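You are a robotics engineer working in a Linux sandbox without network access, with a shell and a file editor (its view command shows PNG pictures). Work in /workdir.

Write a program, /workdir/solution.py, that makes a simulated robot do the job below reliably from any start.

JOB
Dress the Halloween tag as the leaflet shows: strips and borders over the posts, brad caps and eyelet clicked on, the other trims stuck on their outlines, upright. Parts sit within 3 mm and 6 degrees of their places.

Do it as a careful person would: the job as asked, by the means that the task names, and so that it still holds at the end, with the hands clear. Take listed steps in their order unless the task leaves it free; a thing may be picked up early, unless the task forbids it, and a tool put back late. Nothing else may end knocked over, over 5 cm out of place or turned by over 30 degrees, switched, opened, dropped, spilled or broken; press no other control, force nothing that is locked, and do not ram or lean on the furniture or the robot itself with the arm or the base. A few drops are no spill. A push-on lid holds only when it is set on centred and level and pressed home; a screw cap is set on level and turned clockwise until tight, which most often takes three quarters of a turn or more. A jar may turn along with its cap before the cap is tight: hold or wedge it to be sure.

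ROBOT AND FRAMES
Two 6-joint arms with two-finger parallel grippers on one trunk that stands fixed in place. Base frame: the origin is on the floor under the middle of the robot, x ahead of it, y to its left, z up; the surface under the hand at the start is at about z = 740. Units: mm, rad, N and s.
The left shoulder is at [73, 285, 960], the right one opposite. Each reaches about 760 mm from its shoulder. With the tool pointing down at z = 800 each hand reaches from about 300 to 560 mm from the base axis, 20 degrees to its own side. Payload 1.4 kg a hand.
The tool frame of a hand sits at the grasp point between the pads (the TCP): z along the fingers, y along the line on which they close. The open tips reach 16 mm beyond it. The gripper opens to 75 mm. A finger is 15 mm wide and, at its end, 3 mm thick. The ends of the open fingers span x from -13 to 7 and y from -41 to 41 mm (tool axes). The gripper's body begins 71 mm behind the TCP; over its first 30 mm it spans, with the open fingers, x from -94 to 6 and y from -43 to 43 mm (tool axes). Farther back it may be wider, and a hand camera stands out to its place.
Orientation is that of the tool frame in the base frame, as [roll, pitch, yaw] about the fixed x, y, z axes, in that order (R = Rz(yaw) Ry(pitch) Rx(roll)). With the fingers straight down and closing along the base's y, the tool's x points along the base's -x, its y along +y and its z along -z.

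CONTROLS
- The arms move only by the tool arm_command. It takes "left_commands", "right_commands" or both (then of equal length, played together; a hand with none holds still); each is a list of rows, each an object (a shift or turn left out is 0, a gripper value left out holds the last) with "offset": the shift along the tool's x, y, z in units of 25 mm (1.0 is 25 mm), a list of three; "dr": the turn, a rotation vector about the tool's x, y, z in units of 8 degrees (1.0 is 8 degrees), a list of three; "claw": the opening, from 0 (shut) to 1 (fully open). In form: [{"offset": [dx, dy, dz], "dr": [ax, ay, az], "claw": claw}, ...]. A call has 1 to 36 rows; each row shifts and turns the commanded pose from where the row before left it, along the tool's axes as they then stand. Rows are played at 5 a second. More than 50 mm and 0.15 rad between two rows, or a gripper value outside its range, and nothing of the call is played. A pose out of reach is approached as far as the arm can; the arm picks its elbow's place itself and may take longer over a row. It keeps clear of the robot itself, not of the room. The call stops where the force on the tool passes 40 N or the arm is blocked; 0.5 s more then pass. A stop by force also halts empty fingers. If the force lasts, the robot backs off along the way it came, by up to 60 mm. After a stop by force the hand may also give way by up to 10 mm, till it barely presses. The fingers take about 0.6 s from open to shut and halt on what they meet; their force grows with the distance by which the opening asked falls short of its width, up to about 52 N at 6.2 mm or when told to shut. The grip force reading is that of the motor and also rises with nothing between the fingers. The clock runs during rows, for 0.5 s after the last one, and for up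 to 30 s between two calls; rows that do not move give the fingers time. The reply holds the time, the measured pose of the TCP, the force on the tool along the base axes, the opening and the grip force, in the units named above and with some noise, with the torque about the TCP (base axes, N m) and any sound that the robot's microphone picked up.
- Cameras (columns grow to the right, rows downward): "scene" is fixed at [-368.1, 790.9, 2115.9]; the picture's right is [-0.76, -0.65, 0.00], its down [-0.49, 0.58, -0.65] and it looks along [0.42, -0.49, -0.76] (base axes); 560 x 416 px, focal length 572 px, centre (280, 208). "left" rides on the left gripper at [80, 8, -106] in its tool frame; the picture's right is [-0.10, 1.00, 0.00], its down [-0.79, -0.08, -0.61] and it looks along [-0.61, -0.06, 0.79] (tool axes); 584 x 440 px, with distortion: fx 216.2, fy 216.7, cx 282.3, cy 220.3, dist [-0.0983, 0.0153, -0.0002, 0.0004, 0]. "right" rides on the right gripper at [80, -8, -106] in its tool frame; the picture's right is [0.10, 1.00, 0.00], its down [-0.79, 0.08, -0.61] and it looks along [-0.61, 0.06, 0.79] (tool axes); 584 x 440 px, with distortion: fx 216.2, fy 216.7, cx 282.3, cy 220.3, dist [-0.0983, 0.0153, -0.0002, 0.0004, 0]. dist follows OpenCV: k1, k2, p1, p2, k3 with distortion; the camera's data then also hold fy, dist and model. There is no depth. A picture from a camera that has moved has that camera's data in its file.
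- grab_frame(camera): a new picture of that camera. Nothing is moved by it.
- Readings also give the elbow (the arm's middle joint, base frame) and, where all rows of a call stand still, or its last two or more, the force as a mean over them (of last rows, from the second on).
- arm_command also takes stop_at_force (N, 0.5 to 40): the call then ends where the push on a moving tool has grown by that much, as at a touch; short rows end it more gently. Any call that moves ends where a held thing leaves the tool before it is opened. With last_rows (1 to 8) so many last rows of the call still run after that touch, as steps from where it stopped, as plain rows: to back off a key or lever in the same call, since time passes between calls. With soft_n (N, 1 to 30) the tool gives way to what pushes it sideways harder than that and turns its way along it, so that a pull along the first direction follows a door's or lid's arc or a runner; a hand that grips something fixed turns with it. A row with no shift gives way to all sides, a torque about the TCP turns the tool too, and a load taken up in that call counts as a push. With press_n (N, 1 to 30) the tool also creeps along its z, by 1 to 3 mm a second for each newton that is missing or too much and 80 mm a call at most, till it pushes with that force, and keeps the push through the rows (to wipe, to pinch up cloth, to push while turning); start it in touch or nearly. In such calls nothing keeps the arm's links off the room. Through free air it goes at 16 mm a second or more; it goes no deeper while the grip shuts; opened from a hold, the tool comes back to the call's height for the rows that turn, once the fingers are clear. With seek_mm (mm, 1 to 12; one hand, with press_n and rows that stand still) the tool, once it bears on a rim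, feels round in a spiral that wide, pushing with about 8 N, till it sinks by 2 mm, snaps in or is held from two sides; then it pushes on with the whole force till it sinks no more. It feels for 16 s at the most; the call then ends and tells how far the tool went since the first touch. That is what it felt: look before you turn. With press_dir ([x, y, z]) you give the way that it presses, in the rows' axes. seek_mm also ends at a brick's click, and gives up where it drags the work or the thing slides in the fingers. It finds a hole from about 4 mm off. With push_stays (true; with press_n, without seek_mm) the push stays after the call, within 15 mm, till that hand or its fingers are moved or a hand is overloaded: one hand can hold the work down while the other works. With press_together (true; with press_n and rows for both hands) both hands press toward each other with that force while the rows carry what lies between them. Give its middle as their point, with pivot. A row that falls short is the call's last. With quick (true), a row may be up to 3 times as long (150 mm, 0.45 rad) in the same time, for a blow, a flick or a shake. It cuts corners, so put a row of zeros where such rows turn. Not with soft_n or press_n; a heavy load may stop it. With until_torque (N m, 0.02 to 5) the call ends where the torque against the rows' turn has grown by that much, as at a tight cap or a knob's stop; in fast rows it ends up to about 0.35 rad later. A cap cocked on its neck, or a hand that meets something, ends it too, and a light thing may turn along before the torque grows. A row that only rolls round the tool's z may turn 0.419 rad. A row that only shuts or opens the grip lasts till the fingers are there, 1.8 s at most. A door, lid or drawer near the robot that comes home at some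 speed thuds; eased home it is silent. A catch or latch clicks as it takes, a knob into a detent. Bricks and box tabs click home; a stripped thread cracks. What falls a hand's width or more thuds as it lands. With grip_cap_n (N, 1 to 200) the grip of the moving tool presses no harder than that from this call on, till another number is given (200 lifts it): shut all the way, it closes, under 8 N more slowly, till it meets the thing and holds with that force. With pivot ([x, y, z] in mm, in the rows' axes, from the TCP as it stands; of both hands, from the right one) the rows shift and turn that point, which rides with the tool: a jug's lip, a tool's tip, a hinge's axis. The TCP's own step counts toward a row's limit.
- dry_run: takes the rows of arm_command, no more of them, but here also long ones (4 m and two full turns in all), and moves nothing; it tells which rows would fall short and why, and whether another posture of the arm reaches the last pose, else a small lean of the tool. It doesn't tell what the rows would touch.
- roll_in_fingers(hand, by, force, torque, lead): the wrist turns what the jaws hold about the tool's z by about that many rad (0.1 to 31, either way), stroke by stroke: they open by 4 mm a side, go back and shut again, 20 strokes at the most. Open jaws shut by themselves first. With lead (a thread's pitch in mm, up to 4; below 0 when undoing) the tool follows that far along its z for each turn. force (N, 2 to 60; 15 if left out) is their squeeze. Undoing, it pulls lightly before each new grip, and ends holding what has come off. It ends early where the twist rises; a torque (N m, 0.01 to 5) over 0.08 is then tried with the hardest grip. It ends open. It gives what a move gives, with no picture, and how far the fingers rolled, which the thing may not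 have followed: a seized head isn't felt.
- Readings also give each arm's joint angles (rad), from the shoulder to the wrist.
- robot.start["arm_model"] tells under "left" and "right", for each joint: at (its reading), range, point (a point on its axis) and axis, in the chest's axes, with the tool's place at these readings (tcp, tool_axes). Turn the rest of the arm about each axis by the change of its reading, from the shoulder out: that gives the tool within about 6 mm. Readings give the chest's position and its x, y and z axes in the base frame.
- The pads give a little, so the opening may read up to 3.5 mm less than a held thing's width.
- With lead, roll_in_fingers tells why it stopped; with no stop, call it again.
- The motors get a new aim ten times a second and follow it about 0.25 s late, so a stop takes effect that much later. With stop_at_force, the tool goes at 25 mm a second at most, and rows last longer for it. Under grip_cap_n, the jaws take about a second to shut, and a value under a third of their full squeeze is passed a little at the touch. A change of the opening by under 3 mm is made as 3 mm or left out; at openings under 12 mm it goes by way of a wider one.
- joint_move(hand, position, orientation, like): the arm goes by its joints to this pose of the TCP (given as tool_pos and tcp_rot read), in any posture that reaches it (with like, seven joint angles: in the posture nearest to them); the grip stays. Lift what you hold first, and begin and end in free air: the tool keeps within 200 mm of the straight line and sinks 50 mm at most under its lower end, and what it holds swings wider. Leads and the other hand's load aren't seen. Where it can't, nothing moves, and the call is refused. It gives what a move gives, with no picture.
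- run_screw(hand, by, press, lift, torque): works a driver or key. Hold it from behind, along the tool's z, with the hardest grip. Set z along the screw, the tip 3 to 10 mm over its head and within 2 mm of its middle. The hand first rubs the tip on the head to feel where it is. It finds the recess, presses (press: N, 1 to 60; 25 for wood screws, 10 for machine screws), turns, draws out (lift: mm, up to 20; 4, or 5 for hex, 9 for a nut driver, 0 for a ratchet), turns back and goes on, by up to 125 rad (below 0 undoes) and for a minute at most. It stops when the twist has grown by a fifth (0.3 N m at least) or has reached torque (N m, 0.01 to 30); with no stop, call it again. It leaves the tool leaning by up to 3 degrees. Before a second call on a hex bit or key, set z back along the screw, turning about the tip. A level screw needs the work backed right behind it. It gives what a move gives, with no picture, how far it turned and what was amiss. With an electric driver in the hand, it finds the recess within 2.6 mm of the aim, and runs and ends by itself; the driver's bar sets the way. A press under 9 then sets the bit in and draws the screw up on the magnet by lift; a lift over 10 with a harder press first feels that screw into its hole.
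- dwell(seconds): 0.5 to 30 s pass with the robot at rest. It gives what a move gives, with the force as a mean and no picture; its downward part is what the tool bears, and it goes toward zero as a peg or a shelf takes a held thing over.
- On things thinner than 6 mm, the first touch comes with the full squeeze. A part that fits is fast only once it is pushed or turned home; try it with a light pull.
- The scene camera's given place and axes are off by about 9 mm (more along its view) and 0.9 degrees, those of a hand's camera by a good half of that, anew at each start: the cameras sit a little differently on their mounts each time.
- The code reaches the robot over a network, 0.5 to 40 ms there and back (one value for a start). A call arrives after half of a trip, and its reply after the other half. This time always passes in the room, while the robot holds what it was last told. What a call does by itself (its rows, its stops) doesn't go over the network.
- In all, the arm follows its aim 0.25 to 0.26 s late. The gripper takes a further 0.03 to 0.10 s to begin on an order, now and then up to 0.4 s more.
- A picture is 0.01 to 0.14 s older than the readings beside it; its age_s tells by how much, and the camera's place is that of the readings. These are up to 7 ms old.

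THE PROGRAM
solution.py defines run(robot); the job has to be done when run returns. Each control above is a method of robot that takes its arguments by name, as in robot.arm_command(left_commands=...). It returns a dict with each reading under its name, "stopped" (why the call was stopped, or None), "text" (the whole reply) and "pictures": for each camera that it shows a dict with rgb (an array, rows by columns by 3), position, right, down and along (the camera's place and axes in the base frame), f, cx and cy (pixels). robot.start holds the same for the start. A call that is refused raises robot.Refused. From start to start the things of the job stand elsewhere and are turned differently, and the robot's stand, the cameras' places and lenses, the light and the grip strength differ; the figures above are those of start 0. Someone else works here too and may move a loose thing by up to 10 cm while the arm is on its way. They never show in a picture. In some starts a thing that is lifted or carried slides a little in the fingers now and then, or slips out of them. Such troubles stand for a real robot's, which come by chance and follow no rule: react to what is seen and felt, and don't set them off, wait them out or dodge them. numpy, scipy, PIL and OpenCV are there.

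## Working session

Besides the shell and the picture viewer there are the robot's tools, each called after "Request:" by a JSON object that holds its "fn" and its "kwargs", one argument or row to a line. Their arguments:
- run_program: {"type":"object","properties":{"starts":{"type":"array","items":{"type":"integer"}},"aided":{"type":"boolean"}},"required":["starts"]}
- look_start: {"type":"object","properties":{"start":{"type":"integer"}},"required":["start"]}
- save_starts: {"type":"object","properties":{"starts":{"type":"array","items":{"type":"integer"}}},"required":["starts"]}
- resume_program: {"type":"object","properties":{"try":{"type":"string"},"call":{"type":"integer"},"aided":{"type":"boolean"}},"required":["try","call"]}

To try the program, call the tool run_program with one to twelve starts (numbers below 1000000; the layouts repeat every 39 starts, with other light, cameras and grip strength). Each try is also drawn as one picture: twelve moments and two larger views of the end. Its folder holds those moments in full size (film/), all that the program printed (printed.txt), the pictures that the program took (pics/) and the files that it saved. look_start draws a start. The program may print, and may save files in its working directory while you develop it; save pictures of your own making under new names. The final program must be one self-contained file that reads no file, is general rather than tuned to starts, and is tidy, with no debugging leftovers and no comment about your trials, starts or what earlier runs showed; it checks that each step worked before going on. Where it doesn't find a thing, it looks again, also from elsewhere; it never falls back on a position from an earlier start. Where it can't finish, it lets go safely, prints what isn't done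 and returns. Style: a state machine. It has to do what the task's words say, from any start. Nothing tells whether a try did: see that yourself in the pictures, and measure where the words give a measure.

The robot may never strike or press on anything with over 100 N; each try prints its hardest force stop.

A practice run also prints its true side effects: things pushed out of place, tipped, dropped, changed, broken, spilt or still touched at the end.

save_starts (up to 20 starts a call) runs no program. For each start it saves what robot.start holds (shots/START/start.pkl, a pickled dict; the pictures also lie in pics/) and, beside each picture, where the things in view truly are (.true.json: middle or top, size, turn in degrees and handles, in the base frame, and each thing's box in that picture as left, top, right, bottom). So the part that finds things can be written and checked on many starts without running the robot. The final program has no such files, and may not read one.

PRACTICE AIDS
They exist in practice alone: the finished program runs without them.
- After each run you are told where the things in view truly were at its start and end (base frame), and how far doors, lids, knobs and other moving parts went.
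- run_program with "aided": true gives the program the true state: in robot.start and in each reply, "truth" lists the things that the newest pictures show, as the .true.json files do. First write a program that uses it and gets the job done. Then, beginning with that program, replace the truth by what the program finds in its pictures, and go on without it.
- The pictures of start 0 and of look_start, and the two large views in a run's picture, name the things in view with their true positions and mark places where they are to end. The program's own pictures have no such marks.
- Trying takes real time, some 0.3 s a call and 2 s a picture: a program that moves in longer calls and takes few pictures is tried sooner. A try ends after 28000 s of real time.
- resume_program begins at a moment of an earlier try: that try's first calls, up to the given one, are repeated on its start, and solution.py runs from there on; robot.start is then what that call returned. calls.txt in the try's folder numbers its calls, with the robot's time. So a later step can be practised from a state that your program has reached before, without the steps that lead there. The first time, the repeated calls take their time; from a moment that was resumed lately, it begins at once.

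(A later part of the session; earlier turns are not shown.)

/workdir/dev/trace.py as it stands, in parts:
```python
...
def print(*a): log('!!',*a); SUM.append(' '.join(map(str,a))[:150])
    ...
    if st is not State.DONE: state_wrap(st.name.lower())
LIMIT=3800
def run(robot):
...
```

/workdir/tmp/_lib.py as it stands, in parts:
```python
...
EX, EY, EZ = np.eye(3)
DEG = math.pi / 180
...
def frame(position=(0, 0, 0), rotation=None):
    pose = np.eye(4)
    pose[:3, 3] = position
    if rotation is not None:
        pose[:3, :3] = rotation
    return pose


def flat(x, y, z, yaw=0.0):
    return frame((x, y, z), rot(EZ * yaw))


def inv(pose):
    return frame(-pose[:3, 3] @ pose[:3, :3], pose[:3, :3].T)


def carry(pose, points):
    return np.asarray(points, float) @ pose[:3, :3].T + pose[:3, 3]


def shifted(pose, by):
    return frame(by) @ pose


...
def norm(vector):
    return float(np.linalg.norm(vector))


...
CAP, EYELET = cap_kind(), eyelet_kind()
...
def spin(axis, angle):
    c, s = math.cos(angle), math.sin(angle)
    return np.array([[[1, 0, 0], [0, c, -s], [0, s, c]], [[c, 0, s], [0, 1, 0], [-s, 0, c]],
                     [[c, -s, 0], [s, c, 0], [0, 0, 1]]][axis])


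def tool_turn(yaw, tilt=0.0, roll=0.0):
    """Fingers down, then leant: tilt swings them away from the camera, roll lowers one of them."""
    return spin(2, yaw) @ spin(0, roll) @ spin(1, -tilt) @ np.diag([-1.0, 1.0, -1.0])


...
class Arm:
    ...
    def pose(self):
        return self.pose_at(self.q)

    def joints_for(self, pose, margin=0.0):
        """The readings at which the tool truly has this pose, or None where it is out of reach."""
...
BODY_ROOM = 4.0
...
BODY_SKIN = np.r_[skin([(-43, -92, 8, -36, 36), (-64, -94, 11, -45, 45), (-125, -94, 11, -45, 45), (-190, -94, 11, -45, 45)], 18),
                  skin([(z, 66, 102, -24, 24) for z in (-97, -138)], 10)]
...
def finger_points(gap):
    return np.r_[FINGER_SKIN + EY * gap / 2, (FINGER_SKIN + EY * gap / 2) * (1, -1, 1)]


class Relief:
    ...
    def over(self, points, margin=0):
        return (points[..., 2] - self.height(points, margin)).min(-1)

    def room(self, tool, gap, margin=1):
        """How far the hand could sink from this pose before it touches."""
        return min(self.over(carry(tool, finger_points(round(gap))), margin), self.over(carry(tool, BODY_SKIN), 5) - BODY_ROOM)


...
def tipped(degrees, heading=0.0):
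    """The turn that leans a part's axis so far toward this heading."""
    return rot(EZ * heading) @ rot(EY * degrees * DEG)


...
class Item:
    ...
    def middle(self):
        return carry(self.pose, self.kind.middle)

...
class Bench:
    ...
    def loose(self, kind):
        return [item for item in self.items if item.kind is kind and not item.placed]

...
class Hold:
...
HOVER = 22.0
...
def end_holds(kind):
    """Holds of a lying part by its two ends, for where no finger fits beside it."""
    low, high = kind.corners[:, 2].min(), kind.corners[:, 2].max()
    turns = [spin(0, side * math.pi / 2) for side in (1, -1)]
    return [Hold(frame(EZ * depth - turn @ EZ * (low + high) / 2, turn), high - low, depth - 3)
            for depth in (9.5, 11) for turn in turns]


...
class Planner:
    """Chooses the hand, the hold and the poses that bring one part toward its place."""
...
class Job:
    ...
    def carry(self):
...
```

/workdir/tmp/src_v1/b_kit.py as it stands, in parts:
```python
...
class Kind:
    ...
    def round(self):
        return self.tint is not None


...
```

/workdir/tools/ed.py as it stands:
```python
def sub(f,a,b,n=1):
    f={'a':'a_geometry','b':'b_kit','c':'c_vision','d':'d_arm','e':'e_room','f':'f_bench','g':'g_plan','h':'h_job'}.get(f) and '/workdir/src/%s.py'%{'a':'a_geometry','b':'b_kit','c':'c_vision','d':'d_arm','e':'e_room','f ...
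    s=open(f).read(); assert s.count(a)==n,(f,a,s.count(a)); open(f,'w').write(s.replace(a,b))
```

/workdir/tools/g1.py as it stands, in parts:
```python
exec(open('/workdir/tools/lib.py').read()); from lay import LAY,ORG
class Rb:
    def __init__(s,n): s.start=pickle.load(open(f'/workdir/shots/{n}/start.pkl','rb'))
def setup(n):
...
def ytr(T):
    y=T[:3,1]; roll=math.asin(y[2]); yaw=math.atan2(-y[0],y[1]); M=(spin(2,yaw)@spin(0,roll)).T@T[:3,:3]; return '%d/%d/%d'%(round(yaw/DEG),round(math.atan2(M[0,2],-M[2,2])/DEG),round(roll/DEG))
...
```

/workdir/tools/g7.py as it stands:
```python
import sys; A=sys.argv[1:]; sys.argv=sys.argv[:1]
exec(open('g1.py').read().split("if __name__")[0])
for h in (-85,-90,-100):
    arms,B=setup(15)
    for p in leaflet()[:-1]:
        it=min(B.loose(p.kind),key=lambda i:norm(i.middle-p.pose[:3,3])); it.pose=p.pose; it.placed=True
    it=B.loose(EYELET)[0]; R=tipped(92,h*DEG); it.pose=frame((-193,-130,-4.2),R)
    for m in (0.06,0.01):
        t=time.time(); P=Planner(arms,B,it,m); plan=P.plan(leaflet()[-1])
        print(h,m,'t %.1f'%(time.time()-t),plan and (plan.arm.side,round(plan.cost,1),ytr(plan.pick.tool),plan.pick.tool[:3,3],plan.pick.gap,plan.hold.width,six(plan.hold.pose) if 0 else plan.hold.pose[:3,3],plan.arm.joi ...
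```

```bash
cd /workdir/tools && cat > g8.py <<'EOF'
import sys; A=sys.argv[1:]; sys.argv=sys.argv[:1]
exec(open('g1.py').read().split("if __name__")[0])
for h in (-85,-100):
    arms,B=setup(15)
    it=B.loose(EYELET)[0]; R=tipped(92,h*DEG); it.pose=frame((-193,-130,-4.2),R)
    P=Planner(arms,B,it,0.01)
    for hold in end_holds(EYELET):
        for sp in range(0,360,5):
            T=P.here.pose@flat(0,0,0,sp*DEG)@inv(hold.pose)
            if T[2,2]<-0.75:
                for arm in arms:
                    q=arm.joints_for(T,0.01)
                    if q is not None: print(h,hold.pose[2,3].round(1),arm.side,ytr(T),'room %.1f %.1f'%(P.relief.room(T,29.5,0),P.relief.room(T,39.5,1)),'hover',arm.joints_for(shifted(T,EZ*HOVER),0.005) is not None, arm.joints_for(T,0.06) is not None)
arms,B=setup(23); it=min(B.loose(CAP),key=lambda i:norm(i.middle[:2]-(239,-249))); P=Planner(arms,B,it,0.01); arm=arms[0]; print(it.pose[:3,3])
for tilt in (39,44,48):
  for roll in (8,12,16,20):
    out=[]
    for yaw in range(-15,61,15):
        R=tool_turn(yaw*DEG,tilt*DEG,roll*DEG); T=frame(it.middle+EZ*1-R@(0,0,12),R); q=arm.joints_for(T,0.01)
        if q is not None: out.append('%d(q%.2f f%.1f b%.0f)'%(yaw,q[2],P.relief.over(carry(T,finger_points(22)),0),P.relief.over(carry(T,BODY_SKIN),5)-BODY_ROOM))
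    print(tilt,roll,' '.join(out))
EOF
python g8.py
```

```text
-85 9.5 right 5/-40/2 room -32.5 -32.5 hover True True
-85 9.5 left 5/-40/2 room -32.5 -32.5 hover True True
-85 9.5 right 5/-35/2 room -23.4 -23.4 hover True True
-85 9.5 left 5/-35/2 room -23.4 -23.4 hover True True
-85 9.5 right 5/-30/2 room -14.1 -14.1 hover True True
-85 9.5 left 5/-30/2 room -14.1 -14.1 hover True True
-85 9.5 right 5/-25/2 room -4.9 -4.9 hover True True
-85 9.5 left 5/-25/2 room -4.9 -4.9 hover True True
-85 9.5 right 5/-20/2 room -3.6 -3.8 hover True True
-85 9.5 left 5/-20/2 room -3.6 -3.8 hover True True
-85 9.5 right 5/-15/2 room -2.6 -2.8 hover True True
-85 9.5 left 5/-15/2 room -2.6 -2.8 hover True True
-85 9.5 right 5/-10/2 room -1.7 -1.9 hover True True
-85 9.5 left 5/-10/2 room -1.7 -1.9 hover True True
-85 9.5 right 5/-5/2 room -0.7 -3.7 hover True True
-85 9.5 left 5/-5/2 room -0.7 -3.7 hover True True
-85 11.0 right 5/-40/2 room -31.4 -31.4 hover True True
-85 11.0 left 5/-40/2 room -31.4 -31.4 hover True True
-85 11.0 right 5/-35/2 room -22.1 -22.1 hover True True
-85 11.0 left 5/-35/2 room -22.1 -22.1 hover True True
-85 11.0 right 5/-30/2 room -12.8 -12.8 hover True True
-85 11.0 left 5/-30/2 room -12.8 -12.8 hover True True
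-85 11.0 right 5/-25/2 room -3.5 -3.5 hover True True
-85 11.0 left 5/-25/2 room -3.5 -3.5 hover True True
-85 11.0 right 5/-20/2 room -2.2 -2.4 hover True True
-85 11.0 left 5/-20/2 room -2.2 -2.4 hover True True
-85 11.0 right 5/-15/2 room -1.2 -1.4 hover True True
-85 11.0 left 5/-15/2 room -1.2 -1.4 hover True True
-85 11.0 right 5/-10/2 room -0.2 -2.9 hover True True
-85 11.0 left 5/-10/2 room -0.2 -2.9 hover True True
-85 11.0 right 5/-5/2 room 0.8 -2.2 hover True True
-85 11.0 left 5/-5/2 room 0.8 -2.2 hover True True
-100 9.5 right -10/-40/2 room -23.7 -23.7 hover True True
-100 9.5 right -10/-35/2 room -14.6 -14.6 hover True True
-100 9.5 right -10/-30/2 room -7.5 -5.3 hover True True
-100 9.5 right -10/-25/2 room -4.2 -3.2 hover True True
-100 9.5 left -10/-25/2 room -4.2 -3.2 hover True True
-100 9.5 right -10/-20/2 room -0.8 -2.2 hover True True
-100 9.5 left -10/-20/2 room -0.8 -2.2 hover True True
-100 9.5 right -10/-15/2 room 0.9 -1.3 hover True True
-100 9.5 left -10/-15/2 room 0.9 -1.3 hover True True
-100 9.5 right -10/-10/2 room -0.4 -0.3 hover True True
-100 9.5 left -10/-10/2 room -0.4 -0.3 hover True True
-100 9.5 right -10/-5/2 room 0.6 0.7 hover True True
-100 9.5 left -10/-5/2 room 0.6 0.7 hover True True
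-100 11.0 right -10/-40/2 room -22.6 -22.6 hover True True
-100 11.0 right -10/-35/2 room -13.3 -13.3 hover True True
-100 11.0 right -10/-30/2 room -6.2 -4.0 hover True True
-100 11.0 right -10/-25/2 room -2.8 -1.8 hover True True
-100 11.0 left -10/-25/2 room -2.8 -1.8 hover True True
-100 11.0 right -10/-20/2 room -0.9 -0.8 hover True True
-100 11.0 left -10/-20/2 room -0.9 -0.8 hover True True
-100 11.0 right -10/-15/2 room 0.1 0.2 hover True True
-100 11.0 left -10/-15/2 room 0.1 0.2 hover True True
-100 11.0 right -10/-10/2 room 1.1 1.2 hover True True
-100 11.0 left -10/-10/2 room 1.1 1.2 hover True True
-100 11.0 right -10/-5/2 room 2.1 2.2 hover True True
-100 11.0 left -10/-5/2 room 2.1 2.2 hover True True
[ 239. -249.  -13.]
39 8 -15(q1.02 f-1.5 b-96) 0(q1.02 f-1.5 b-77) 15(q0.93 f-1.5 b-132) 30(q0.70 f-1.5 b-122)
39 12 -15(q1.08 f-2.3 b-78) 0(q1.04 f-2.3 b-18) 15(q0.90 f-2.3 b1) 30(q0.56 f-2.3 b-122)
39 16 -15(q1.13 f-3.2 b-59) 0(q1.05 f-3.2 b-7) 15(q0.87 f-3.2 b1)
39 20 -15(q1.18 f-4.0 b-54) 0(q1.07 f-4.0 b-9) 15(q0.83 f-4.0 b1)
44 8 -15(q1.18 f-1.8 b-89) 0(q1.19 f-1.8 b-58) 15(q1.12 f-1.8 b-64) 30(q0.95 f-1.8 b-99) 45(q0.51 f-1.8 b-82)
44 12 -15(q1.22 f-2.6 b-74) 0(q1.21 f-2.6 b-18) 15(q1.10 f-2.6 b-12) 30(q0.87 f-2.6 b1)
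44 16 -15(q1.27 f-3.5 b-59) 0(q1.22 f-3.5 b-19) 15(q1.08 f-3.5 b-12) 30(q0.78 f-3.5 b1)
44 20 -15(q1.31 f-4.3 b-53) 0(q1.23 f-4.3 b-21) 15(q1.05 f-4.3 b-11) 30(q0.68 f-4.3 b0)
48 8 -15(q1.28 f-2.0 b-84) 0(q1.31 f-2.0 b-43) 15(q1.25 f-2.0 b-24) 30(q1.09 f-2.0 b-19) 45(q0.76 f-2.0 b-3)
48 12 -15(q1.32 f-2.8 b-70) 0(q1.32 f-2.8 b-28) 15(q1.23 f-2.8 b-24) 30(q1.03 f-2.8 b-19) 45(q0.58 f-2.8 b-5)
48 16 -15(q1.36 f-3.7 b-62) 0(q1.33 f-3.7 b-29) 15(q1.21 f-3.7 b-24) 30(q0.96 f-3.7 b-9)
48 20 -15(q1.39 f-4.4 b-51) 0(q1.34 f-4.4 b-31) 15(q1.19 f-4.4 b-25) 30(q0.89 f-4.4 b-13)
```

```bash
cd /workdir && cat > tmp/e48.py <<'EOF'
from ed import sub
sub('g','''    turns = [spin(0, side * math.pi / 2) for side in (1, -1)]
    return [Hold(frame(EZ * depth - turn @ EZ * (low + high) / 2, turn), high - low, depth - 3)
            for depth in (9.5, 11) for turn in turns]''','''    turns = [spin(0, side * math.pi / 2) @ spin(2, tilt * DEG) for side in (1, -1) for tilt in (0, 5, 10)]
    return [Hold(frame(EZ * depth - turn @ EZ * (low + high) / 2, turn), high - low, depth - 3)
            for depth in (9.5, 11, 12.5) for turn in turns]''')
sub('g','((0, 8, -8, 16, -16) if askew','((0, 7, -7, 12, -12) if askew')
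sub('g','leans, (0, 2.0, 4.0)):','leans, (0, 2.0, 3.0, 4.0)):')
sub('e','164, 25 * DEG, 262, 215','164, 25 * DEG, 262, 212')
EOF
PYTHONPATH=tools python tmp/e48.py && cd tools && python g7.py | cut -c1-250; python g5.py | cut -c1-250
```

```text
-85 0.06 t 1.1 ('right', np.float64(26.1), '5/-5/2', array([-190.98, -140.54,    7.89]), np.float64(32.5), np.float64(29.5), array([ 0.  , 10.25, 12.5 ]), array([0.78, 0.43, 2.31, 0.44, 1.49, 0.69]), <Fix.NONE: 'set aside'>, array([-154.  , -130.  , 
-85 0.01 t 0.8 ('right', np.float64(26.1), '5/-5/2', array([-190.98, -140.54,    7.89]), np.float64(32.5), np.float64(29.5), array([ 0.  , 10.25, 12.5 ]), array([0.78, 0.43, 2.31, 0.44, 1.49, 0.69]), <Fix.NONE: 'set aside'>, array([-154.  , -130.  , 
-90 0.06 t 1.0 ('right', np.float64(19.5), '0/-5/2', array([-192.17, -140.57,    4.9 ]), np.float64(43.5), np.float64(29.5), array([ 0.  , 10.25,  9.5 ]), array([0.77, 0.43, 2.34, 0.41, 1.49, 0.76]), <Fix.NONE: 'set aside'>, array([-154.  , -130.  , 
-90 0.01 t 1.1 ('right', np.float64(19.5), '0/-5/2', array([-192.17, -140.57,    4.9 ]), np.float64(43.5), np.float64(29.5), array([ 0.  , 10.25,  9.5 ]), array([0.77, 0.43, 2.34, 0.41, 1.49, 0.76]), <Fix.NONE: 'set aside'>, array([-154.  , -130.  , 
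-100 0.06 t 1.0 ('right', np.float64(21.0), '-10/-5/2', array([-193.9 , -140.63,    6.39]), np.float64(43.5), np.float64(29.5), array([ 0.  , 10.25, 11.  ]), array([0.75, 0.4 , 2.38, 0.38, 1.48, 0.92]), <Fix.NONE: 'set aside'>, array([-154.  , -130. 
-100 0.01 t 1.1 ('right', np.float64(21.0), '-10/-5/2', array([-193.9 , -140.63,    6.39]), np.float64(43.5), np.float64(29.5), array([ 0.  , 10.25, 11.  ]), array([0.75, 0.4 , 2.38, 0.38, 1.48, 0.92]), <Fix.NONE: 'set aside'>, array([-154.  , -130. 
10 0.06 t 0.5 ('right', np.float64(2.5), '75/0/0', 30.0, array([ 0.33,  0.21,  2.67,  0.26,  1.57, -0.98]), <Fix.NONE: 'set aside'>, array([ -20., -100.,    7.]), 180.0)
10 0.01 t 0.3 ('right', np.float64(2.5), '75/0/0', 30.0, array([ 0.33,  0.21,  2.67,  0.26,  1.57, -0.98]), <Fix.NONE: 'set aside'>, array([ -20., -100.,    7.]), 180.0)
17 0.06 t 0.8 ('right', np.float64(6.9), '0/-17/0', 30.0, array([0.8 , 0.58, 2.17, 0.6 , 1.36, 0.78]), <Fix.NONE: 'set aside'>, array([-150.,  -70.,   -5.]), 0.0)
17 0.01 t 0.1 ('left', np.float64(3.8), '0/-8/0', 30.0, array([1.13, 0.87, 1.53, 0.8 , 1.44, 1.12]), <Fix.CLICK: 'clicked on'>, array([76., 50.,  6.]), 0.0)
23 0.06 t 0.8 ('right', np.float64(14.5), '45/48/7', 30.0, array([ 0.  ,  1.31,  0.76,  0.45,  0.95, -0.52]), <Fix.NONE: 'set aside'>, array([  20., -100.,   -5.]), 0.0)
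23 0.01 t 0.8 ('right', np.float64(14.5), '45/48/7', 30.0, array([ 0.  ,  1.31,  0.76,  0.45,  0.95, -0.52]), <Fix.NONE: 'set aside'>, array([  20., -100.,   -5.]), 0.0)
12 0.06 t 0.6 None
12 0.01 t 0.6 None
37 0.06 t 0.0 ('right', np.float64(6.7), '0/44/0', 30.0, array([-0.05,  1.21,  0.98,  0.19,  1.54, -0.03]), <Fix.CLICK: 'clicked on'>, array([76., 50.,  6.]), 0.0)
37 0.01 t 0.1 ('right', np.float64(6.7), '0/44/0', 30.0, array([-0.05,  1.21,  0.98,  0.19,  1.54, -0.03]), <Fix.CLICK: 'clicked on'>, array([76., 50.,  6.]), 0.0)
24 0.06 t 0.1 ('right', np.float64(6.7), '0/44/0', 30.0, array([0.12, 1.14, 1.12, 0.12, 1.65, 0.09]), <Fix.CLICK: 'clicked on'>, array([76., 50.,  6.]), 0.0)
24 0.01 t 0.1 ('right', np.float64(6.7), '0/44/0', 30.0, array([0.12, 1.14, 1.12, 0.12, 1.65, 0.09]), <Fix.CLICK: 'clicked on'>, array([76., 50.,  6.]), 0.0)
```

```bash
cd /workdir && python - <<'EOF'
s=open('dev/trace.py').read()
s=s.replace("LIMIT=3800","LIMIT=5200").replace("    if m:\n        from lay","    if m and robot.start.get('truth'):\n        from lay")
open('dev/trace.py','w').write(s)
EOF
cat src/*.py dev/trace.py > solution.py && python -c "import ast;ast.parse(open('solution.py').read())" && cd tools && (timeout 280 python g1.py "range(0,39,2)" > ../tmp/ga.txt & timeout 280 python g1.py "range(1,39,2)" > ../tmp/gb.txt; wait); grep -h FAIL ../tmp/ga.txt ../tmp/gb.txt | cut -c1-200; wc -l ../tmp/ga.txt ../tmp/gb.txt
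```

```text
12 [540.  85.] t 9/2.6 pump l c14.2 -90/16/13>-90/16/7 | FAIL:brad cap | cat  l c9.9 90/-17/0>90/-17/0 | via(-30,-130,0) pois r c11.7 0/34/0>45/34/0 | via(-30,-130,0) veno r c10.9 0/28/0>45/28/0 | via
  20 ../tmp/ga.txt
  19 ../tmp/gb.txt
  39 total
```

Request:
{"fn": "run_program", "kwargs": {
  "starts": [522,530,509,514,520,525,510,516,518,524,526,527]
}}

```text
start 522: the program ran to its end; ended at 740 s after 579 calls; force stops 0; side effects: none; picture: runs/047_start522/film.png
truly, at the start (base frame, mm): glitter strip middle [390.0, 140.0, 757.0], turned -90.0 degrees; glitter strip middle [390.0, -70.0, 757.0], turned -90.0 degrees; pumpkin border middle [490.0, 265.0, 757.0], turned -90.0 degrees; bone border middle [425.0, 265.0, 757.0], turned -90.0 degrees; cat picture middle [350.0, 265.0, 759.0], turned -90.0 degrees; poison label middle [485.0, -155.0, 760.0], turned -90.0 degrees; venom label middle [485.0, -235.0, 760.0], turned -90.0 degrees; paper rosette middle [374.0, -178.0, 755.0], turned -80.0 degrees; paper rosette middle [415.0, -235.0, 757.0], turned 88.0 degrees; paper rosette middle [363.0, -236.0, 755.0], turned 70.0 degrees; chipboard bat middle [266.0, 265.0, 760.0], turned -90.0 degrees; brad cap middle [296.0, -190.0, 754.0], turned 127.0 degrees; brad cap middle [413.0, -290.0, 754.0], turned 164.0 degrees; brad cap middle [228.0, 62.0, 754.0], turned 43.0 degrees; brad cap middle [240.0, -103.0, 754.0], turned -49.0 degrees; tufted eyelet middle [198.0, -106.0, 749.0], turned -168.0 degrees
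truly, at the end (base frame, mm): glitter strip middle [378.0, 85.0, 754.0], turned -90.0 degrees; glitter strip middle [377.0, -15.0, 754.0], turned -90.0 degrees; pumpkin border middle [290.0, 34.0, 757.0], turned -90.0 degrees; bone border middle [466.0, 35.0, 757.0], turned -90.0 degrees; cat picture middle [422.0, 35.0, 755.0], turned -90.0 degrees; poison label middle [369.0, 56.0, 756.0], turned -90.0 degrees; venom label middle [370.0, 15.0, 757.0], turned -90.0 degrees; paper rosette middle [331.0, 62.0, 760.0], turned -110.0 degrees; paper rosette middle [330.0, 35.0, 760.0], turned 75.0 degrees; paper rosette middle [330.0, 7.0, 760.0], turned 129.0 degrees; chipboard bat middle [438.0, 24.0, 761.0], turned -90.0 degrees; brad cap middle [290.0, 85.0, 765.0], turned 102.0 degrees; brad cap middle [290.0, -15.0, 765.0], turned -153.0 degrees; brad cap middle [466.0, 85.0, 765.0], turned 74.0 degrees; brad cap middle [466.0, -15.0, 765.0], turned -23.0 degrees; tufted eyelet middle [198.0, -106.0, 749.0], turned -168.0 degrees
No eyelet is in reach; looking again.
The eyelet is not where it was. x3
DEV skip eyelet
The tag is dressed.
calls 579 sim 740 real 1624 cpu 24 tries [1, 1, 1, 1, 1, 1, 1, 1, 1, 1, 1, 1, 1, 1, 1]

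start 530: the program ran to its end; ended at 1186 s after 930 calls; force stops 0; side effects: none; picture: runs/047_start530/film.png
truly, at the start (base frame, mm): glitter strip middle [440.0, 140.0, 757.0], turned -90.0 degrees; glitter strip middle [440.0, -70.0, 757.0], turned -90.0 degrees; pumpkin border middle [540.0, 265.0, 757.0], turned -90.0 degrees; bone border middle [475.0, 265.0, 757.0], turned -90.0 degrees; cat picture middle [400.0, 265.0, 759.0], turned -90.0 degrees; poison label middle [535.0, -155.0, 760.0], turned -90.0 degrees; venom label middle [535.0, -235.0, 760.0], turned -90.0 degrees; paper rosette middle [400.0, -105.0, 755.0], turned -68.0 degrees; paper rosette middle [439.0, -196.0, 755.0], turned -108.0 degrees; paper rosette middle [428.0, -245.0, 755.0], turned 4.0 degrees; chipboard bat middle [316.0, 265.0, 760.0], turned -90.0 degrees; brad cap middle [230.0, -11.0, 746.0], turned -54.0 degrees; brad cap middle [232.0, 133.0, 746.0], turned -22.0 degrees; brad cap middle [679.0, -214.0, 746.0], turned -83.0 degrees; brad cap middle [537.0, -294.0, 754.0], turned 24.0 degrees; tufted eyelet middle [435.0, -330.0, 749.0], turned 134.0 degrees
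truly, at the end (base frame, mm): glitter strip middle [428.0, 85.0, 754.0], turned -90.0 degrees; glitter strip middle [428.0, -15.0, 754.0], turned -90.0 degrees; pumpkin border middle [341.0, 35.0, 757.0], turned -90.0 degrees; bone border middle [517.0, 35.0, 757.0], turned -90.0 degrees; cat picture middle [475.0, 35.0, 755.0], turned -90.0 degrees; poison label middle [420.0, 56.0, 756.0], turned -90.0 degrees; venom label middle [420.0, 15.0, 756.0], turned -90.0 degrees; paper rosette middle [381.0, 62.0, 760.0], turned -54.0 degrees; paper rosette middle [381.0, 35.0, 760.0], turned -34.0 degrees; paper rosette middle [381.0, 8.0, 760.0], turned 64.0 degrees; chipboard bat middle [490.0, 25.0, 761.0], turned -89.0 degrees; brad cap middle [340.0, 85.0, 765.0], turned -9.0 degrees; brad cap middle [516.0, 85.0, 765.0], turned 128.0 degrees; brad cap middle [517.0, -15.0, 765.0], turned -107.0 degrees; brad cap middle [341.0, -15.0, 765.0], turned 115.0 degrees; tufted eyelet middle [390.0, -122.0, 757.0], turned -7.0 degrees
Setback in grip: stopped in row 2 (right hand): the held thing left the tool; the commanded pose is now the measured one
The brad cap has not clicked; taking it anew where it stands.
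The brad cap is not where it was.
Setback in press: the fingertips have not met the green rosette
DEV skip eyelet
The tag is dressed.
calls 930 sim 1186 real 2770 cpu 36 tries [1, 1, 1, 1, 1, 3, 1, 5, 1, 1, 1, 1, 1, 1, 2]

start 509: the program ran to its end; ended at 2008 s after 1602 calls; force stops 0; side effects: none; picture: runs/047_start509/film.png
truly, at the start (base frame, mm): glitter strip middle [490.0, 190.0, 757.0], turned -90.0 degrees; glitter strip middle [490.0, -20.0, 757.0], turned -90.0 degrees; pumpkin border middle [590.0, 315.0, 757.0], turned -90.0 degrees; bone border middle [525.0, 315.0, 757.0], turned -90.0 degrees; cat picture middle [450.0, 315.0, 759.0], turned -90.0 degrees; poison label middle [585.0, -105.0, 760.0], turned -90.0 degrees; venom label middle [585.0, -185.0, 760.0], turned -90.0 degrees; paper rosette middle [452.0, -98.0, 755.0], turned 87.0 degrees; paper rosette middle [516.0, -198.0, 763.0], turned -167.0 degrees; paper rosette middle [464.0, -166.0, 755.0], turned 69.0 degrees; chipboard bat middle [366.0, 315.0, 760.0], turned -90.0 degrees; brad cap middle [282.0, 155.0, 746.0], turned -19.0 degrees; brad cap middle [389.0, -58.0, 754.0], turned -45.0 degrees; brad cap middle [291.0, 67.0, 746.0], turned 45.0 degrees; brad cap middle [645.0, -286.0, 746.0], turned -41.0 degrees; tufted eyelet middle [460.0, -282.0, 749.0], turned -87.0 degrees
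truly, at the end (base frame, mm): glitter strip middle [483.0, 132.0, 756.0], turned -92.0 degrees; glitter strip middle [479.0, 32.0, 757.0], turned -92.0 degrees; pumpkin border middle [393.0, 85.0, 758.0], turned -92.0 degrees; bone border middle [569.0, 78.0, 761.0], turned -92.0 degrees; cat picture middle [525.0, 79.0, 759.0], turned -92.0 degrees; poison label middle [466.0, 107.0, 758.0], turned -90.0 degrees; venom label middle [471.0, 60.0, 759.0], turned -92.0 degrees; paper rosette middle [434.0, 111.0, 761.0], turned 100.0 degrees; paper rosette middle [434.0, 83.0, 761.0], turned -109.0 degrees; paper rosette middle [433.0, 55.0, 761.0], turned 126.0 degrees; chipboard bat middle [540.0, 70.0, 765.0], turned -92.0 degrees; brad cap middle [566.0, 28.0, 769.0], turned 7.0 degrees; brad cap middle [570.0, 128.0, 768.0], turned -18.0 degrees; brad cap middle [341.0, 14.0, 756.0], turned -60.0 degrees; brad cap middle [394.0, 135.0, 765.0], turned 1.0 degrees; tufted eyelet middle [452.0, -47.0, 757.0], turned 126.0 degrees
TIMEOUT
No brad cap is in sight; looking again.
DEV skip brad cap
Setback in grip: stopped in row 5 (right hand): the held thing left the tool; the commanded pose is now the measured one
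Setback in grip: the eyelet is not between the fingers
Setback in click: stopped in row 11 (right hand): the arm was blocked (hand on something outside); the commanded pose is now the measured one
Setback in seat: the eyelet does not go into its hole x3
DEV skip eyelet
The cat picture has moved; taking it again.
The bat has moved; taking it again.
calls 1602 sim 2008 real 5248 cpu 67 tries [1, 1, 1, 1, 1, 1, 1, 2, 3, 1, 1, 1]

start 514: the program ran to its end; ended at 1322 s after 936 calls; force stops 0; side effects: tg tag is still touched; tg green is still touched; picture: runs/047_start514/film.png
truly, at the start (base frame, mm): glitter strip middle [490.0, 90.0, 757.0], turned -90.0 degrees; glitter strip middle [490.0, -120.0, 757.0], turned -90.0 degrees; pumpkin border middle [590.0, 215.0, 757.0], turned -90.0 degrees; bone border middle [525.0, 215.0, 757.0], turned -90.0 degrees; cat picture middle [450.0, 215.0, 759.0], turned -90.0 degrees; poison label middle [585.0, -205.0, 760.0], turned -90.0 degrees; venom label middle [585.0, -285.0, 760.0], turned -90.0 degrees; paper rosette middle [519.0, -159.0, 755.0], turned -84.0 degrees; paper rosette middle [452.0, -284.0, 755.0], turned -41.0 degrees; paper rosette middle [526.0, -261.0, 757.0], turned -12.0 degrees; chipboard bat middle [366.0, 215.0, 760.0], turned -90.0 degrees; brad cap middle [622.0, -293.0, 754.0], turned 163.0 degrees; brad cap middle [445.0, -178.0, 754.0], turned 37.0 degrees; brad cap middle [560.0, -368.0, 746.0], turned -157.0 degrees; brad cap middle [628.0, -367.0, 746.0], turned 141.0 degrees; tufted eyelet middle [335.0, -70.0, 757.0], turned 52.0 degrees
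truly, at the end (base frame, mm): glitter strip middle [478.0, 35.0, 754.0], turned -90.0 degrees; glitter strip middle [477.0, -65.0, 754.0], turned -90.0 degrees; pumpkin border middle [390.0, -15.0, 757.0], turned -90.0 degrees; bone border middle [566.0, -16.0, 757.0], turned -90.0 degrees; cat picture middle [522.0, -15.0, 755.0], turned -90.0 degrees; poison label middle [469.0, 5.0, 756.0], turned -90.0 degrees; venom label middle [469.0, -36.0, 756.0], turned -90.0 degrees; paper rosette middle [430.0, 12.0, 760.0], turned -54.0 degrees; paper rosette middle [431.0, -14.0, 760.0], turned 49.0 degrees; paper rosette middle [431.0, -39.0, 760.0], turned 102.0 degrees; chipboard bat middle [538.0, -26.0, 761.0], turned -90.0 degrees; brad cap middle [566.0, -65.0, 765.0], turned -169.0 degrees; brad cap middle [566.0, 35.0, 765.0], turned 8.0 degrees; brad cap middle [390.0, -65.0, 765.0], turned 178.0 degrees; brad cap middle [628.0, -367.0, 746.0], turned 141.0 degrees; tufted eyelet middle [333.0, -69.0, 757.0], turned 135.0 degrees
TIMEOUT
The brad cap is not where it was.
DEV skip brad cap
The bat is not right; taking it again.
The bat is off its outline; taking it again.
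calls 936 sim 1322 real 5267 cpu 59 tries [1, 1, 1, 1, 2, 1, 8, 2, 3, 1, 1, 1, 1, 1, 0]

start 520: the program ran to its end; ended at 1041 s after 823 calls; force stops 0; side effects: none; picture: runs/047_start520/film.png
truly, at the start (base frame, mm): glitter strip middle [490.0, 190.0, 757.0], turned -90.0 degrees; glitter strip middle [490.0, -20.0, 757.0], turned -90.0 degrees; pumpkin border middle [590.0, 315.0, 757.0], turned -90.0 degrees; bone border middle [525.0, 315.0, 757.0], turned -90.0 degrees; cat picture middle [450.0, 315.0, 759.0], turned -90.0 degrees; poison label middle [585.0, -105.0, 760.0], turned -90.0 degrees; venom label middle [585.0, -185.0, 760.0], turned -90.0 degrees; paper rosette middle [492.0, -143.0, 758.0], turned -73.0 degrees; paper rosette middle [453.0, -176.0, 755.0], turned 68.0 degrees; paper rosette middle [510.0, -205.0, 763.0], turned -90.0 degrees; chipboard bat middle [366.0, 315.0, 760.0], turned -90.0 degrees; brad cap middle [319.0, 99.0, 754.0], turned 70.0 degrees; brad cap middle [422.0, -315.0, 746.0], turned 58.0 degrees; brad cap middle [327.0, -285.0, 746.0], turned 101.0 degrees; brad cap middle [323.0, -97.0, 754.0], turned 92.0 degrees; tufted eyelet middle [287.0, -187.0, 749.0], turned -138.0 degrees
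truly, at the end (base frame, mm): glitter strip middle [478.0, 136.0, 754.0], turned -90.0 degrees; glitter strip middle [477.0, 35.0, 754.0], turned -90.0 degrees; pumpkin border middle [390.0, 86.0, 757.0], turned -90.0 degrees; bone border middle [565.0, 85.0, 757.0], turned -90.0 degrees; cat picture middle [522.0, 86.0, 755.0], turned -90.0 degrees; poison label middle [470.0, 105.0, 757.0], turned -90.0 degrees; venom label middle [469.0, 65.0, 756.0], turned -90.0 degrees; paper rosette middle [430.0, 113.0, 760.0], turned -144.0 degrees; paper rosette middle [431.0, 85.0, 760.0], turned 128.0 degrees; paper rosette middle [430.0, 58.0, 760.0], turned -30.0 degrees; chipboard bat middle [537.0, 75.0, 761.0], turned -89.0 degrees; brad cap middle [566.0, 135.0, 765.0], turned 97.0 degrees; brad cap middle [389.0, 35.0, 765.0], turned 43.0 degrees; brad cap middle [390.0, 135.0, 765.0], turned 99.0 degrees; brad cap middle [565.0, 35.0, 765.0], turned 126.0 degrees; tufted eyelet middle [593.0, 85.0, 764.0], turned -60.0 degrees
Setback in carry: stopped in row 20 (right hand): the held thing left the tool; the commanded pose is now the measured one
Setback in press: the fingertips have not met the poison label
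Setback in click: stopped in row 11 (right hand): the arm was blocked (hand on something outside); the commanded pose is now the measured one
The tag is dressed.
calls 823 sim 1041 real 2681 cpu 27 tries [1, 1, 1, 1, 1, 1, 2, 1, 1, 1, 2, 2, 1, 1, 1, 2]

start 525: the program ran to its end; ended at 799 s after 644 calls; force stops 0; side effects: none; picture: runs/047_start525/film.png
truly, at the start (base frame, mm): glitter strip middle [390.0, 190.0, 757.0], turned -90.0 degrees; glitter strip middle [390.0, -20.0, 757.0], turned -90.0 degrees; pumpkin border middle [490.0, 315.0, 757.0], turned -90.0 degrees; bone border middle [425.0, 315.0, 757.0], turned -90.0 degrees; cat picture middle [350.0, 315.0, 759.0], turned -90.0 degrees; poison label middle [485.0, -105.0, 760.0], turned -90.0 degrees; venom label middle [485.0, -185.0, 760.0], turned -90.0 degrees; paper rosette middle [354.0, -102.0, 755.0], turned 162.0 degrees; paper rosette middle [410.0, -145.0, 763.0], turned -90.0 degrees; paper rosette middle [430.0, -214.0, 757.0], turned -95.0 degrees; chipboard bat middle [266.0, 315.0, 760.0], turned -90.0 degrees; brad cap middle [364.0, -286.0, 746.0], turned 124.0 degrees; brad cap middle [243.0, 4.0, 754.0], turned 112.0 degrees; brad cap middle [217.0, -55.0, 754.0], turned 38.0 degrees; brad cap middle [249.0, 80.0, 754.0], turned -8.0 degrees; tufted eyelet middle [264.0, -306.0, 749.0], turned -108.0 degrees
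truly, at the end (base frame, mm): glitter strip middle [378.0, 135.0, 754.0], turned -90.0 degrees; glitter strip middle [377.0, 35.0, 754.0], turned -90.0 degrees; pumpkin border middle [290.0, 85.0, 757.0], turned -90.0 degrees; bone border middle [466.0, 85.0, 757.0], turned -90.0 degrees; cat picture middle [422.0, 85.0, 755.0], turned -90.0 degrees; poison label middle [369.0, 106.0, 756.0], turned -90.0 degrees; venom label middle [370.0, 66.0, 756.0], turned -90.0 degrees; paper rosette middle [331.0, 113.0, 760.0], turned 177.0 degrees; paper rosette middle [331.0, 86.0, 760.0], turned -60.0 degrees; paper rosette middle [331.0, 59.0, 760.0], turned -6.0 degrees; chipboard bat middle [438.0, 74.0, 761.0], turned -92.0 degrees; brad cap middle [289.0, 35.0, 765.0], turned 168.0 degrees; brad cap middle [465.0, 35.0, 765.0], turned 34.0 degrees; brad cap middle [290.0, 135.0, 765.0], turned 70.0 degrees; brad cap middle [466.0, 135.0, 765.0], turned 50.0 degrees; tufted eyelet middle [494.0, 85.0, 764.0], turned 120.0 degrees
Setback in press: the fingertips have not met the poison label
The tag is dressed.
calls 644 sim 799 real 2251 cpu 22 tries [1, 1, 1, 1, 1, 1, 1, 1, 1, 1, 2, 1, 1, 1, 1, 2]

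start 510: the program ran to its end; ended at 1178 s after 972 calls; force stops 0; side effects: none; picture: runs/047_start510/film.png
truly, at the start (base frame, mm): glitter strip middle [540.0, 240.0, 757.0], turned -90.0 degrees; glitter strip middle [540.0, 30.0, 757.0], turned -90.0 degrees; pumpkin border middle [640.0, 365.0, 757.0], turned -90.0 degrees; bone border middle [575.0, 365.0, 757.0], turned -90.0 degrees; cat picture middle [500.0, 365.0, 759.0], turned -90.0 degrees; poison label middle [635.0, -55.0, 760.0], turned -90.0 degrees; venom label middle [635.0, -135.0, 760.0], turned -90.0 degrees; paper rosette middle [520.0, -65.0, 755.0], turned -158.0 degrees; paper rosette middle [579.0, -96.0, 757.0], turned 47.0 degrees; paper rosette middle [517.0, -144.0, 755.0], turned 57.0 degrees; chipboard bat middle [416.0, 365.0, 760.0], turned -90.0 degrees; brad cap middle [501.0, -259.0, 746.0], turned 69.0 degrees; brad cap middle [372.0, -86.0, 754.0], turned -112.0 degrees; brad cap middle [420.0, -292.0, 746.0], turned -156.0 degrees; brad cap middle [345.0, -172.0, 746.0], turned -175.0 degrees; tufted eyelet middle [370.0, 32.0, 757.0], turned -3.0 degrees
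truly, at the end (base frame, mm): glitter strip middle [527.0, 185.0, 754.0], turned -90.0 degrees; glitter strip middle [527.0, 85.0, 754.0], turned -90.0 degrees; pumpkin border middle [440.0, 135.0, 757.0], turned -90.0 degrees; bone border middle [616.0, 135.0, 757.0], turned -90.0 degrees; cat picture middle [572.0, 136.0, 755.0], turned -90.0 degrees; poison label middle [519.0, 156.0, 756.0], turned -90.0 degrees; venom label middle [519.0, 114.0, 756.0], turned -90.0 degrees; paper rosette middle [480.0, 163.0, 760.0], turned 179.0 degrees; paper rosette middle [480.0, 133.0, 760.0], turned 0.0 degrees; paper rosette middle [480.0, 105.0, 760.0], turned 146.0 degrees; chipboard bat middle [586.0, 126.0, 761.0], turned -90.0 degrees; brad cap middle [616.0, 85.0, 765.0], turned 15.0 degrees; brad cap middle [615.0, 185.0, 765.0], turned -67.0 degrees; brad cap middle [440.0, 85.0, 765.0], turned -101.0 degrees; brad cap middle [439.0, 185.0, 765.0], turned -177.0 degrees; tufted eyelet middle [370.0, 34.0, 757.0], turned 80.0 degrees
TIMEOUT
Setback in grip: the fingers have not closed on the brad cap
The brad cap is not where it was.
Setback in grip: stopped in row 5 (right hand): the held thing left the tool; the commanded pose is now the measured one
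Setback in carry: stopped in row 15 (right hand): the held thing left the tool; the commanded pose is now the measured one
The purple rosette is not right; taking it again.
The green rosette is not where it was.
Setback in press: the fingertips have not met the green rosette
calls 972 sim 1178 real 5308 cpu 34 tries [1, 1, 1, 2, 1, 3, 1, 1, 1, 1, 2, 2, 1, 4, 3, 0]

start 516: the program ran to its end; ended at 1200 s after 845 calls; force stops 0; side effects: none; picture: runs/047_start516/film.png
truly, at the start (base frame, mm): glitter strip middle [540.0, 90.0, 757.0], turned -90.0 degrees; glitter strip middle [540.0, -120.0, 757.0], turned -90.0 degrees; pumpkin border middle [640.0, 215.0, 757.0], turned -90.0 degrees; bone border middle [575.0, 215.0, 757.0], turned -90.0 degrees; cat picture middle [500.0, 215.0, 759.0], turned -90.0 degrees; poison label middle [635.0, -205.0, 760.0], turned -90.0 degrees; venom label middle [635.0, -285.0, 760.0], turned -90.0 degrees; paper rosette middle [513.0, -145.0, 755.0], turned 108.0 degrees; paper rosette middle [503.0, -274.0, 755.0], turned -174.0 degrees; paper rosette middle [560.0, -305.0, 763.0], turned -90.0 degrees; chipboard bat middle [416.0, 215.0, 760.0], turned -90.0 degrees; brad cap middle [428.0, -155.0, 754.0], turned -143.0 degrees; brad cap middle [330.0, 96.0, 746.0], turned 16.0 degrees; brad cap middle [337.0, -209.0, 746.0], turned 75.0 degrees; brad cap middle [366.0, -391.0, 746.0], turned 88.0 degrees; tufted eyelet middle [376.0, -18.0, 757.0], turned -90.0 degrees
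truly, at the end (base frame, mm): glitter strip middle [528.0, 36.0, 754.0], turned -90.0 degrees; glitter strip middle [527.0, -64.0, 754.0], turned -90.0 degrees; pumpkin border middle [440.0, -14.0, 757.0], turned -90.0 degrees; bone border middle [615.0, -14.0, 757.0], turned -90.0 degrees; cat picture middle [500.0, 215.0, 759.0], turned -90.0 degrees; poison label middle [519.0, 6.0, 756.0], turned -90.0 degrees; venom label middle [520.0, -35.0, 757.0], turned -90.0 degrees; paper rosette middle [480.0, 12.0, 760.0], turned 123.0 degrees; paper rosette middle [481.0, -15.0, 760.0], turned 126.0 degrees; paper rosette middle [481.0, -43.0, 760.0], turned -15.0 degrees; chipboard bat middle [590.0, -25.0, 756.0], turned -86.0 degrees; brad cap middle [615.0, 36.0, 765.0], turned -129.0 degrees; brad cap middle [330.0, 96.0, 746.0], turned 16.0 degrees; brad cap middle [616.0, -64.0, 765.0], turned 76.0 degrees; brad cap middle [439.0, 35.0, 765.0], turned 46.0 degrees; tufted eyelet middle [644.0, -14.0, 764.0], turned -120.0 degrees
The bone border is not right; taking it again.
Setback in grip: the fingers have not closed on the bone border
No bone border is in reach; looking again.
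DEV skip bone border
No brad cap is in sight; looking again. x2
DEV skip brad cap
No cat picture is in reach; looking again. x2
DEV skip cat picture
Setback in grip: the fingers have not closed on the bat
No bat is in reach; looking again.
calls 845 sim 1200 real 2779 cpu 124 tries [1, 1, 2, 1, 1, 1, 2, 2, 1, 1, 1, 2]

start 518: the program ran to its end; ended at 777 s after 604 calls; force stops 0; side effects: none; picture: runs/047_start518/film.png
truly, at the start (base frame, mm): glitter strip middle [440.0, 90.0, 757.0], turned -90.0 degrees; glitter strip middle [440.0, -120.0, 757.0], turned -90.0 degrees; pumpkin border middle [540.0, 215.0, 757.0], turned -90.0 degrees; bone border middle [475.0, 215.0, 757.0], turned -90.0 degrees; cat picture middle [400.0, 215.0, 759.0], turned -90.0 degrees; poison label middle [535.0, -205.0, 760.0], turned -90.0 degrees; venom label middle [535.0, -285.0, 760.0], turned -90.0 degrees; paper rosette middle [407.0, -187.0, 755.0], turned -117.0 degrees; paper rosette middle [460.0, -245.0, 763.0], turned -90.0 degrees; paper rosette middle [460.0, -305.0, 763.0], turned -90.0 degrees; chipboard bat middle [316.0, 215.0, 760.0], turned -90.0 degrees; brad cap middle [281.0, 49.0, 754.0], turned 129.0 degrees; brad cap middle [278.0, 110.0, 754.0], turned -162.0 degrees; brad cap middle [273.0, -121.0, 754.0], turned -179.0 degrees; brad cap middle [314.0, -272.0, 754.0], turned 39.0 degrees; tufted eyelet middle [229.0, -80.0, 749.0], turned 156.0 degrees
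truly, at the end (base frame, mm): glitter strip middle [428.0, 36.0, 754.0], turned -90.0 degrees; glitter strip middle [429.0, -64.0, 754.0], turned -90.0 degrees; pumpkin border middle [341.0, -15.0, 757.0], turned -90.0 degrees; bone border middle [516.0, -14.0, 757.0], turned -90.0 degrees; cat picture middle [473.0, -14.0, 755.0], turned -90.0 degrees; poison label middle [420.0, 5.0, 756.0], turned -90.0 degrees; venom label middle [420.0, -35.0, 756.0], turned -90.0 degrees; paper rosette middle [381.0, 13.0, 760.0], turned -88.0 degrees; paper rosette middle [381.0, -16.0, 760.0], turned -30.0 degrees; paper rosette middle [382.0, -43.0, 760.0], turned -15.0 degrees; chipboard bat middle [489.0, -24.0, 761.0], turned -89.0 degrees; brad cap middle [516.0, 36.0, 765.0], turned -66.0 degrees; brad cap middle [340.0, 35.0, 765.0], turned -161.0 degrees; brad cap middle [516.0, -64.0, 765.0], turned -89.0 degrees; brad cap middle [340.0, -65.0, 765.0], turned 67.0 degrees; tufted eyelet middle [544.0, -14.0, 764.0], turned -120.0 degrees
The tag is dressed.
calls 604 sim 777 real 1478 cpu 21 tries [1, 1, 1, 1, 1, 1, 1, 1, 1, 1, 1, 1, 1, 1, 1, 2]

start 524: the program ran to its end; ended at 937 s after 683 calls; force stops 0; side effects: none; picture: runs/047_start524/film.png
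truly, at the start (base frame, mm): glitter strip middle [390.0, 190.0, 757.0], turned -90.0 degrees; glitter strip middle [390.0, -20.0, 757.0], turned -90.0 degrees; pumpkin border middle [490.0, 315.0, 757.0], turned -90.0 degrees; bone border middle [425.0, 315.0, 757.0], turned -90.0 degrees; cat picture middle [350.0, 315.0, 759.0], turned -90.0 degrees; poison label middle [485.0, -105.0, 760.0], turned -90.0 degrees; venom label middle [485.0, -185.0, 760.0], turned -90.0 degrees; paper rosette middle [389.0, -108.0, 755.0], turned -4.0 degrees; paper rosette middle [357.0, -185.0, 755.0], turned 125.0 degrees; paper rosette middle [410.0, -205.0, 763.0], turned -90.0 degrees; chipboard bat middle [266.0, 315.0, 760.0], turned -90.0 degrees; brad cap middle [444.0, -316.0, 746.0], turned 10.0 degrees; brad cap middle [259.0, -182.0, 754.0], turned 21.0 degrees; brad cap middle [178.0, -86.0, 746.0], turned -125.0 degrees; brad cap middle [282.0, -306.0, 746.0], turned 122.0 degrees; tufted eyelet middle [298.0, -104.0, 757.0], turned -166.0 degrees
truly, at the end (base frame, mm): glitter strip middle [377.0, 134.0, 754.0], turned -90.0 degrees; glitter strip middle [378.0, 35.0, 754.0], turned -90.0 degrees; pumpkin border middle [290.0, 84.0, 757.0], turned -90.0 degrees; bone border middle [466.0, 85.0, 757.0], turned -90.0 degrees; cat picture middle [423.0, 84.0, 755.0], turned -90.0 degrees; poison label middle [369.0, 105.0, 756.0], turned -90.0 degrees; venom label middle [370.0, 65.0, 756.0], turned -90.0 degrees; paper rosette middle [330.0, 112.0, 760.0], turned 40.0 degrees; paper rosette middle [331.0, 84.0, 760.0], turned -160.0 degrees; paper rosette middle [330.0, 56.0, 760.0], turned -15.0 degrees; chipboard bat middle [438.0, 75.0, 761.0],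 turned -91.0 degrees; brad cap middle [463.0, 43.0, 767.0], turned -166.0 degrees; brad cap middle [465.0, 135.0, 765.0], turned 67.0 degrees; brad cap middle [178.0, -86.0, 746.0], turned -125.0 degrees; brad cap middle [289.0, 134.0, 765.0], turned -58.0 degrees; tufted eyelet middle [494.0, 85.0, 764.0], turned -120.0 degrees
The brad cap has not clicked; taking it anew where it stands. x2
The brad cap is not where it was.
DEV skip brad cap x2
No brad cap is in reach; looking again. x2
The tag is dressed.
calls 683 sim 937 real 2080 cpu 47 tries [1, 1, 1, 1, 1, 5, 1, 1, 1, 1, 1, 1, 1, 2]

start 526: the program ran to its end; ended at 717 s after 543 calls; force stops 0; side effects: none; picture: runs/047_start526/film.png
truly, at the start (base frame, mm): glitter strip middle [390.0, 90.0, 757.0], turned -90.0 degrees; glitter strip middle [390.0, -120.0, 757.0], turned -90.0 degrees; pumpkin border middle [490.0, 215.0, 757.0], turned -90.0 degrees; bone border middle [425.0, 215.0, 757.0], turned -90.0 degrees; cat picture middle [350.0, 215.0, 759.0], turned -90.0 degrees; poison label middle [485.0, -205.0, 760.0], turned -90.0 degrees; venom label middle [485.0, -285.0, 760.0], turned -90.0 degrees; paper rosette middle [383.0, -163.0, 755.0], turned 2.0 degrees; paper rosette middle [392.0, -251.0, 758.0], turned -130.0 degrees; paper rosette middle [410.0, -305.0, 763.0], turned -90.0 degrees; chipboard bat middle [266.0, 215.0, 760.0], turned -90.0 degrees; brad cap middle [217.0, 51.0, 754.0], turned -148.0 degrees; brad cap middle [217.0, -190.0, 754.0], turned -90.0 degrees; brad cap middle [318.0, -328.0, 754.0], turned 179.0 degrees; brad cap middle [254.0, -116.0, 754.0], turned -41.0 degrees; tufted eyelet middle [528.0, -296.0, 757.0], turned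 162.0 degrees
truly, at the end (base frame, mm): glitter strip middle [377.0, 35.0, 754.0], turned -90.0 degrees; glitter strip middle [378.0, -65.0, 754.0], turned -90.0 degrees; pumpkin border middle [290.0, -15.0, 757.0], turned -90.0 degrees; bone border middle [466.0, -15.0, 757.0], turned -90.0 degrees; cat picture middle [423.0, -14.0, 755.0], turned -90.0 degrees; poison label middle [370.0, 5.0, 756.0], turned -90.0 degrees; venom label middle [370.0, -36.0, 756.0], turned -91.0 degrees; paper rosette middle [331.0, 13.0, 760.0], turned 61.0 degrees; paper rosette middle [330.0, -16.0, 760.0], turned -61.0 degrees; paper rosette middle [331.0, -44.0, 760.0], turned -30.0 degrees; chipboard bat middle [438.0, -25.0, 761.0], turned -90.0 degrees; brad cap middle [466.0, 35.0, 765.0], turned 45.0 degrees; brad cap middle [290.0, 35.0, 765.0], turned -75.0 degrees; brad cap middle [290.0, -65.0, 765.0], turned -136.0 degrees; brad cap middle [466.0, -65.0, 765.0], turned 6.0 degrees; tufted eyelet middle [529.0, -294.0, 757.0], turned 80.0 degrees
The brad cap is not where it was. x2
No eyelet is in reach; looking again. x2
DEV skip eyelet
The tag is dressed.
calls 543 sim 717 real 1427 cpu 23 tries [1, 1, 1, 1, 3, 1, 1, 1, 1, 1, 1, 1, 1, 1, 1]

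start 527: the program ran to its end; ended at 1073 s after 849 calls; force stops 0; side effects: none; picture: runs/047_start527/film.png
truly, at the start (base frame, mm): glitter strip middle [540.0, 240.0, 757.0], turned -90.0 degrees; glitter strip middle [540.0, 30.0, 757.0], turned -90.0 degrees; pumpkin border middle [640.0, 365.0, 757.0], turned -90.0 degrees; bone border middle [575.0, 365.0, 757.0], turned -90.0 degrees; cat picture middle [500.0, 365.0, 759.0], turned -90.0 degrees; poison label middle [635.0, -55.0, 760.0], turned -90.0 degrees; venom label middle [635.0, -135.0, 760.0], turned -90.0 degrees; paper rosette middle [517.0, -78.0, 755.0], turned -81.0 degrees; paper rosette middle [503.0, -158.0, 755.0], turned 146.0 degrees; paper rosette middle [559.0, -112.0, 758.0], turned -180.0 degrees; chipboard bat middle [416.0, 365.0, 760.0], turned -90.0 degrees; brad cap middle [376.0, 244.0, 754.0], turned -51.0 degrees; brad cap middle [438.0, -180.0, 754.0], turned -74.0 degrees; brad cap middle [372.0, -81.0, 754.0], turned -84.0 degrees; brad cap middle [459.0, -106.0, 754.0], turned 171.0 degrees; tufted eyelet middle [357.0, 11.0, 755.0], turned 155.0 degrees
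truly, at the end (base frame, mm): glitter strip middle [528.0, 185.0, 754.0], turned -90.0 degrees; glitter strip middle [528.0, 85.0, 754.0], turned -90.0 degrees; pumpkin border middle [440.0, 136.0, 757.0], turned -90.0 degrees; bone border middle [616.0, 135.0, 757.0], turned -90.0 degrees; cat picture middle [572.0, 135.0, 755.0], turned -90.0 degrees; poison label middle [519.0, 155.0, 757.0], turned -90.0 degrees; venom label middle [519.0, 114.0, 756.0], turned -90.0 degrees; paper rosette middle [480.0, 163.0, 760.0], turned -53.0 degrees; paper rosette middle [481.0, 135.0, 760.0], turned 132.0 degrees; paper rosette middle [480.0, 107.0, 760.0], turned -50.0 degrees; chipboard bat middle [587.0, 125.0, 761.0], turned -89.0 degrees; brad cap middle [616.0, 185.0, 765.0], turned -50.0 degrees; brad cap middle [439.0, 86.0, 765.0], turned -43.0 degrees; brad cap middle [440.0, 186.0, 765.0], turned -38.0 degrees; brad cap middle [615.0, 85.0, 765.0], turned 134.0 degrees; tufted eyelet middle [644.0, 135.0, 764.0], turned 89.0 degrees
The venom label is not right; taking it again.
The tag is dressed.
calls 849 sim 1073 real 3248 cpu 32 tries [1, 1, 1, 2, 1, 1, 1, 1, 1, 1, 2, 3, 1, 1, 2, 2]
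```

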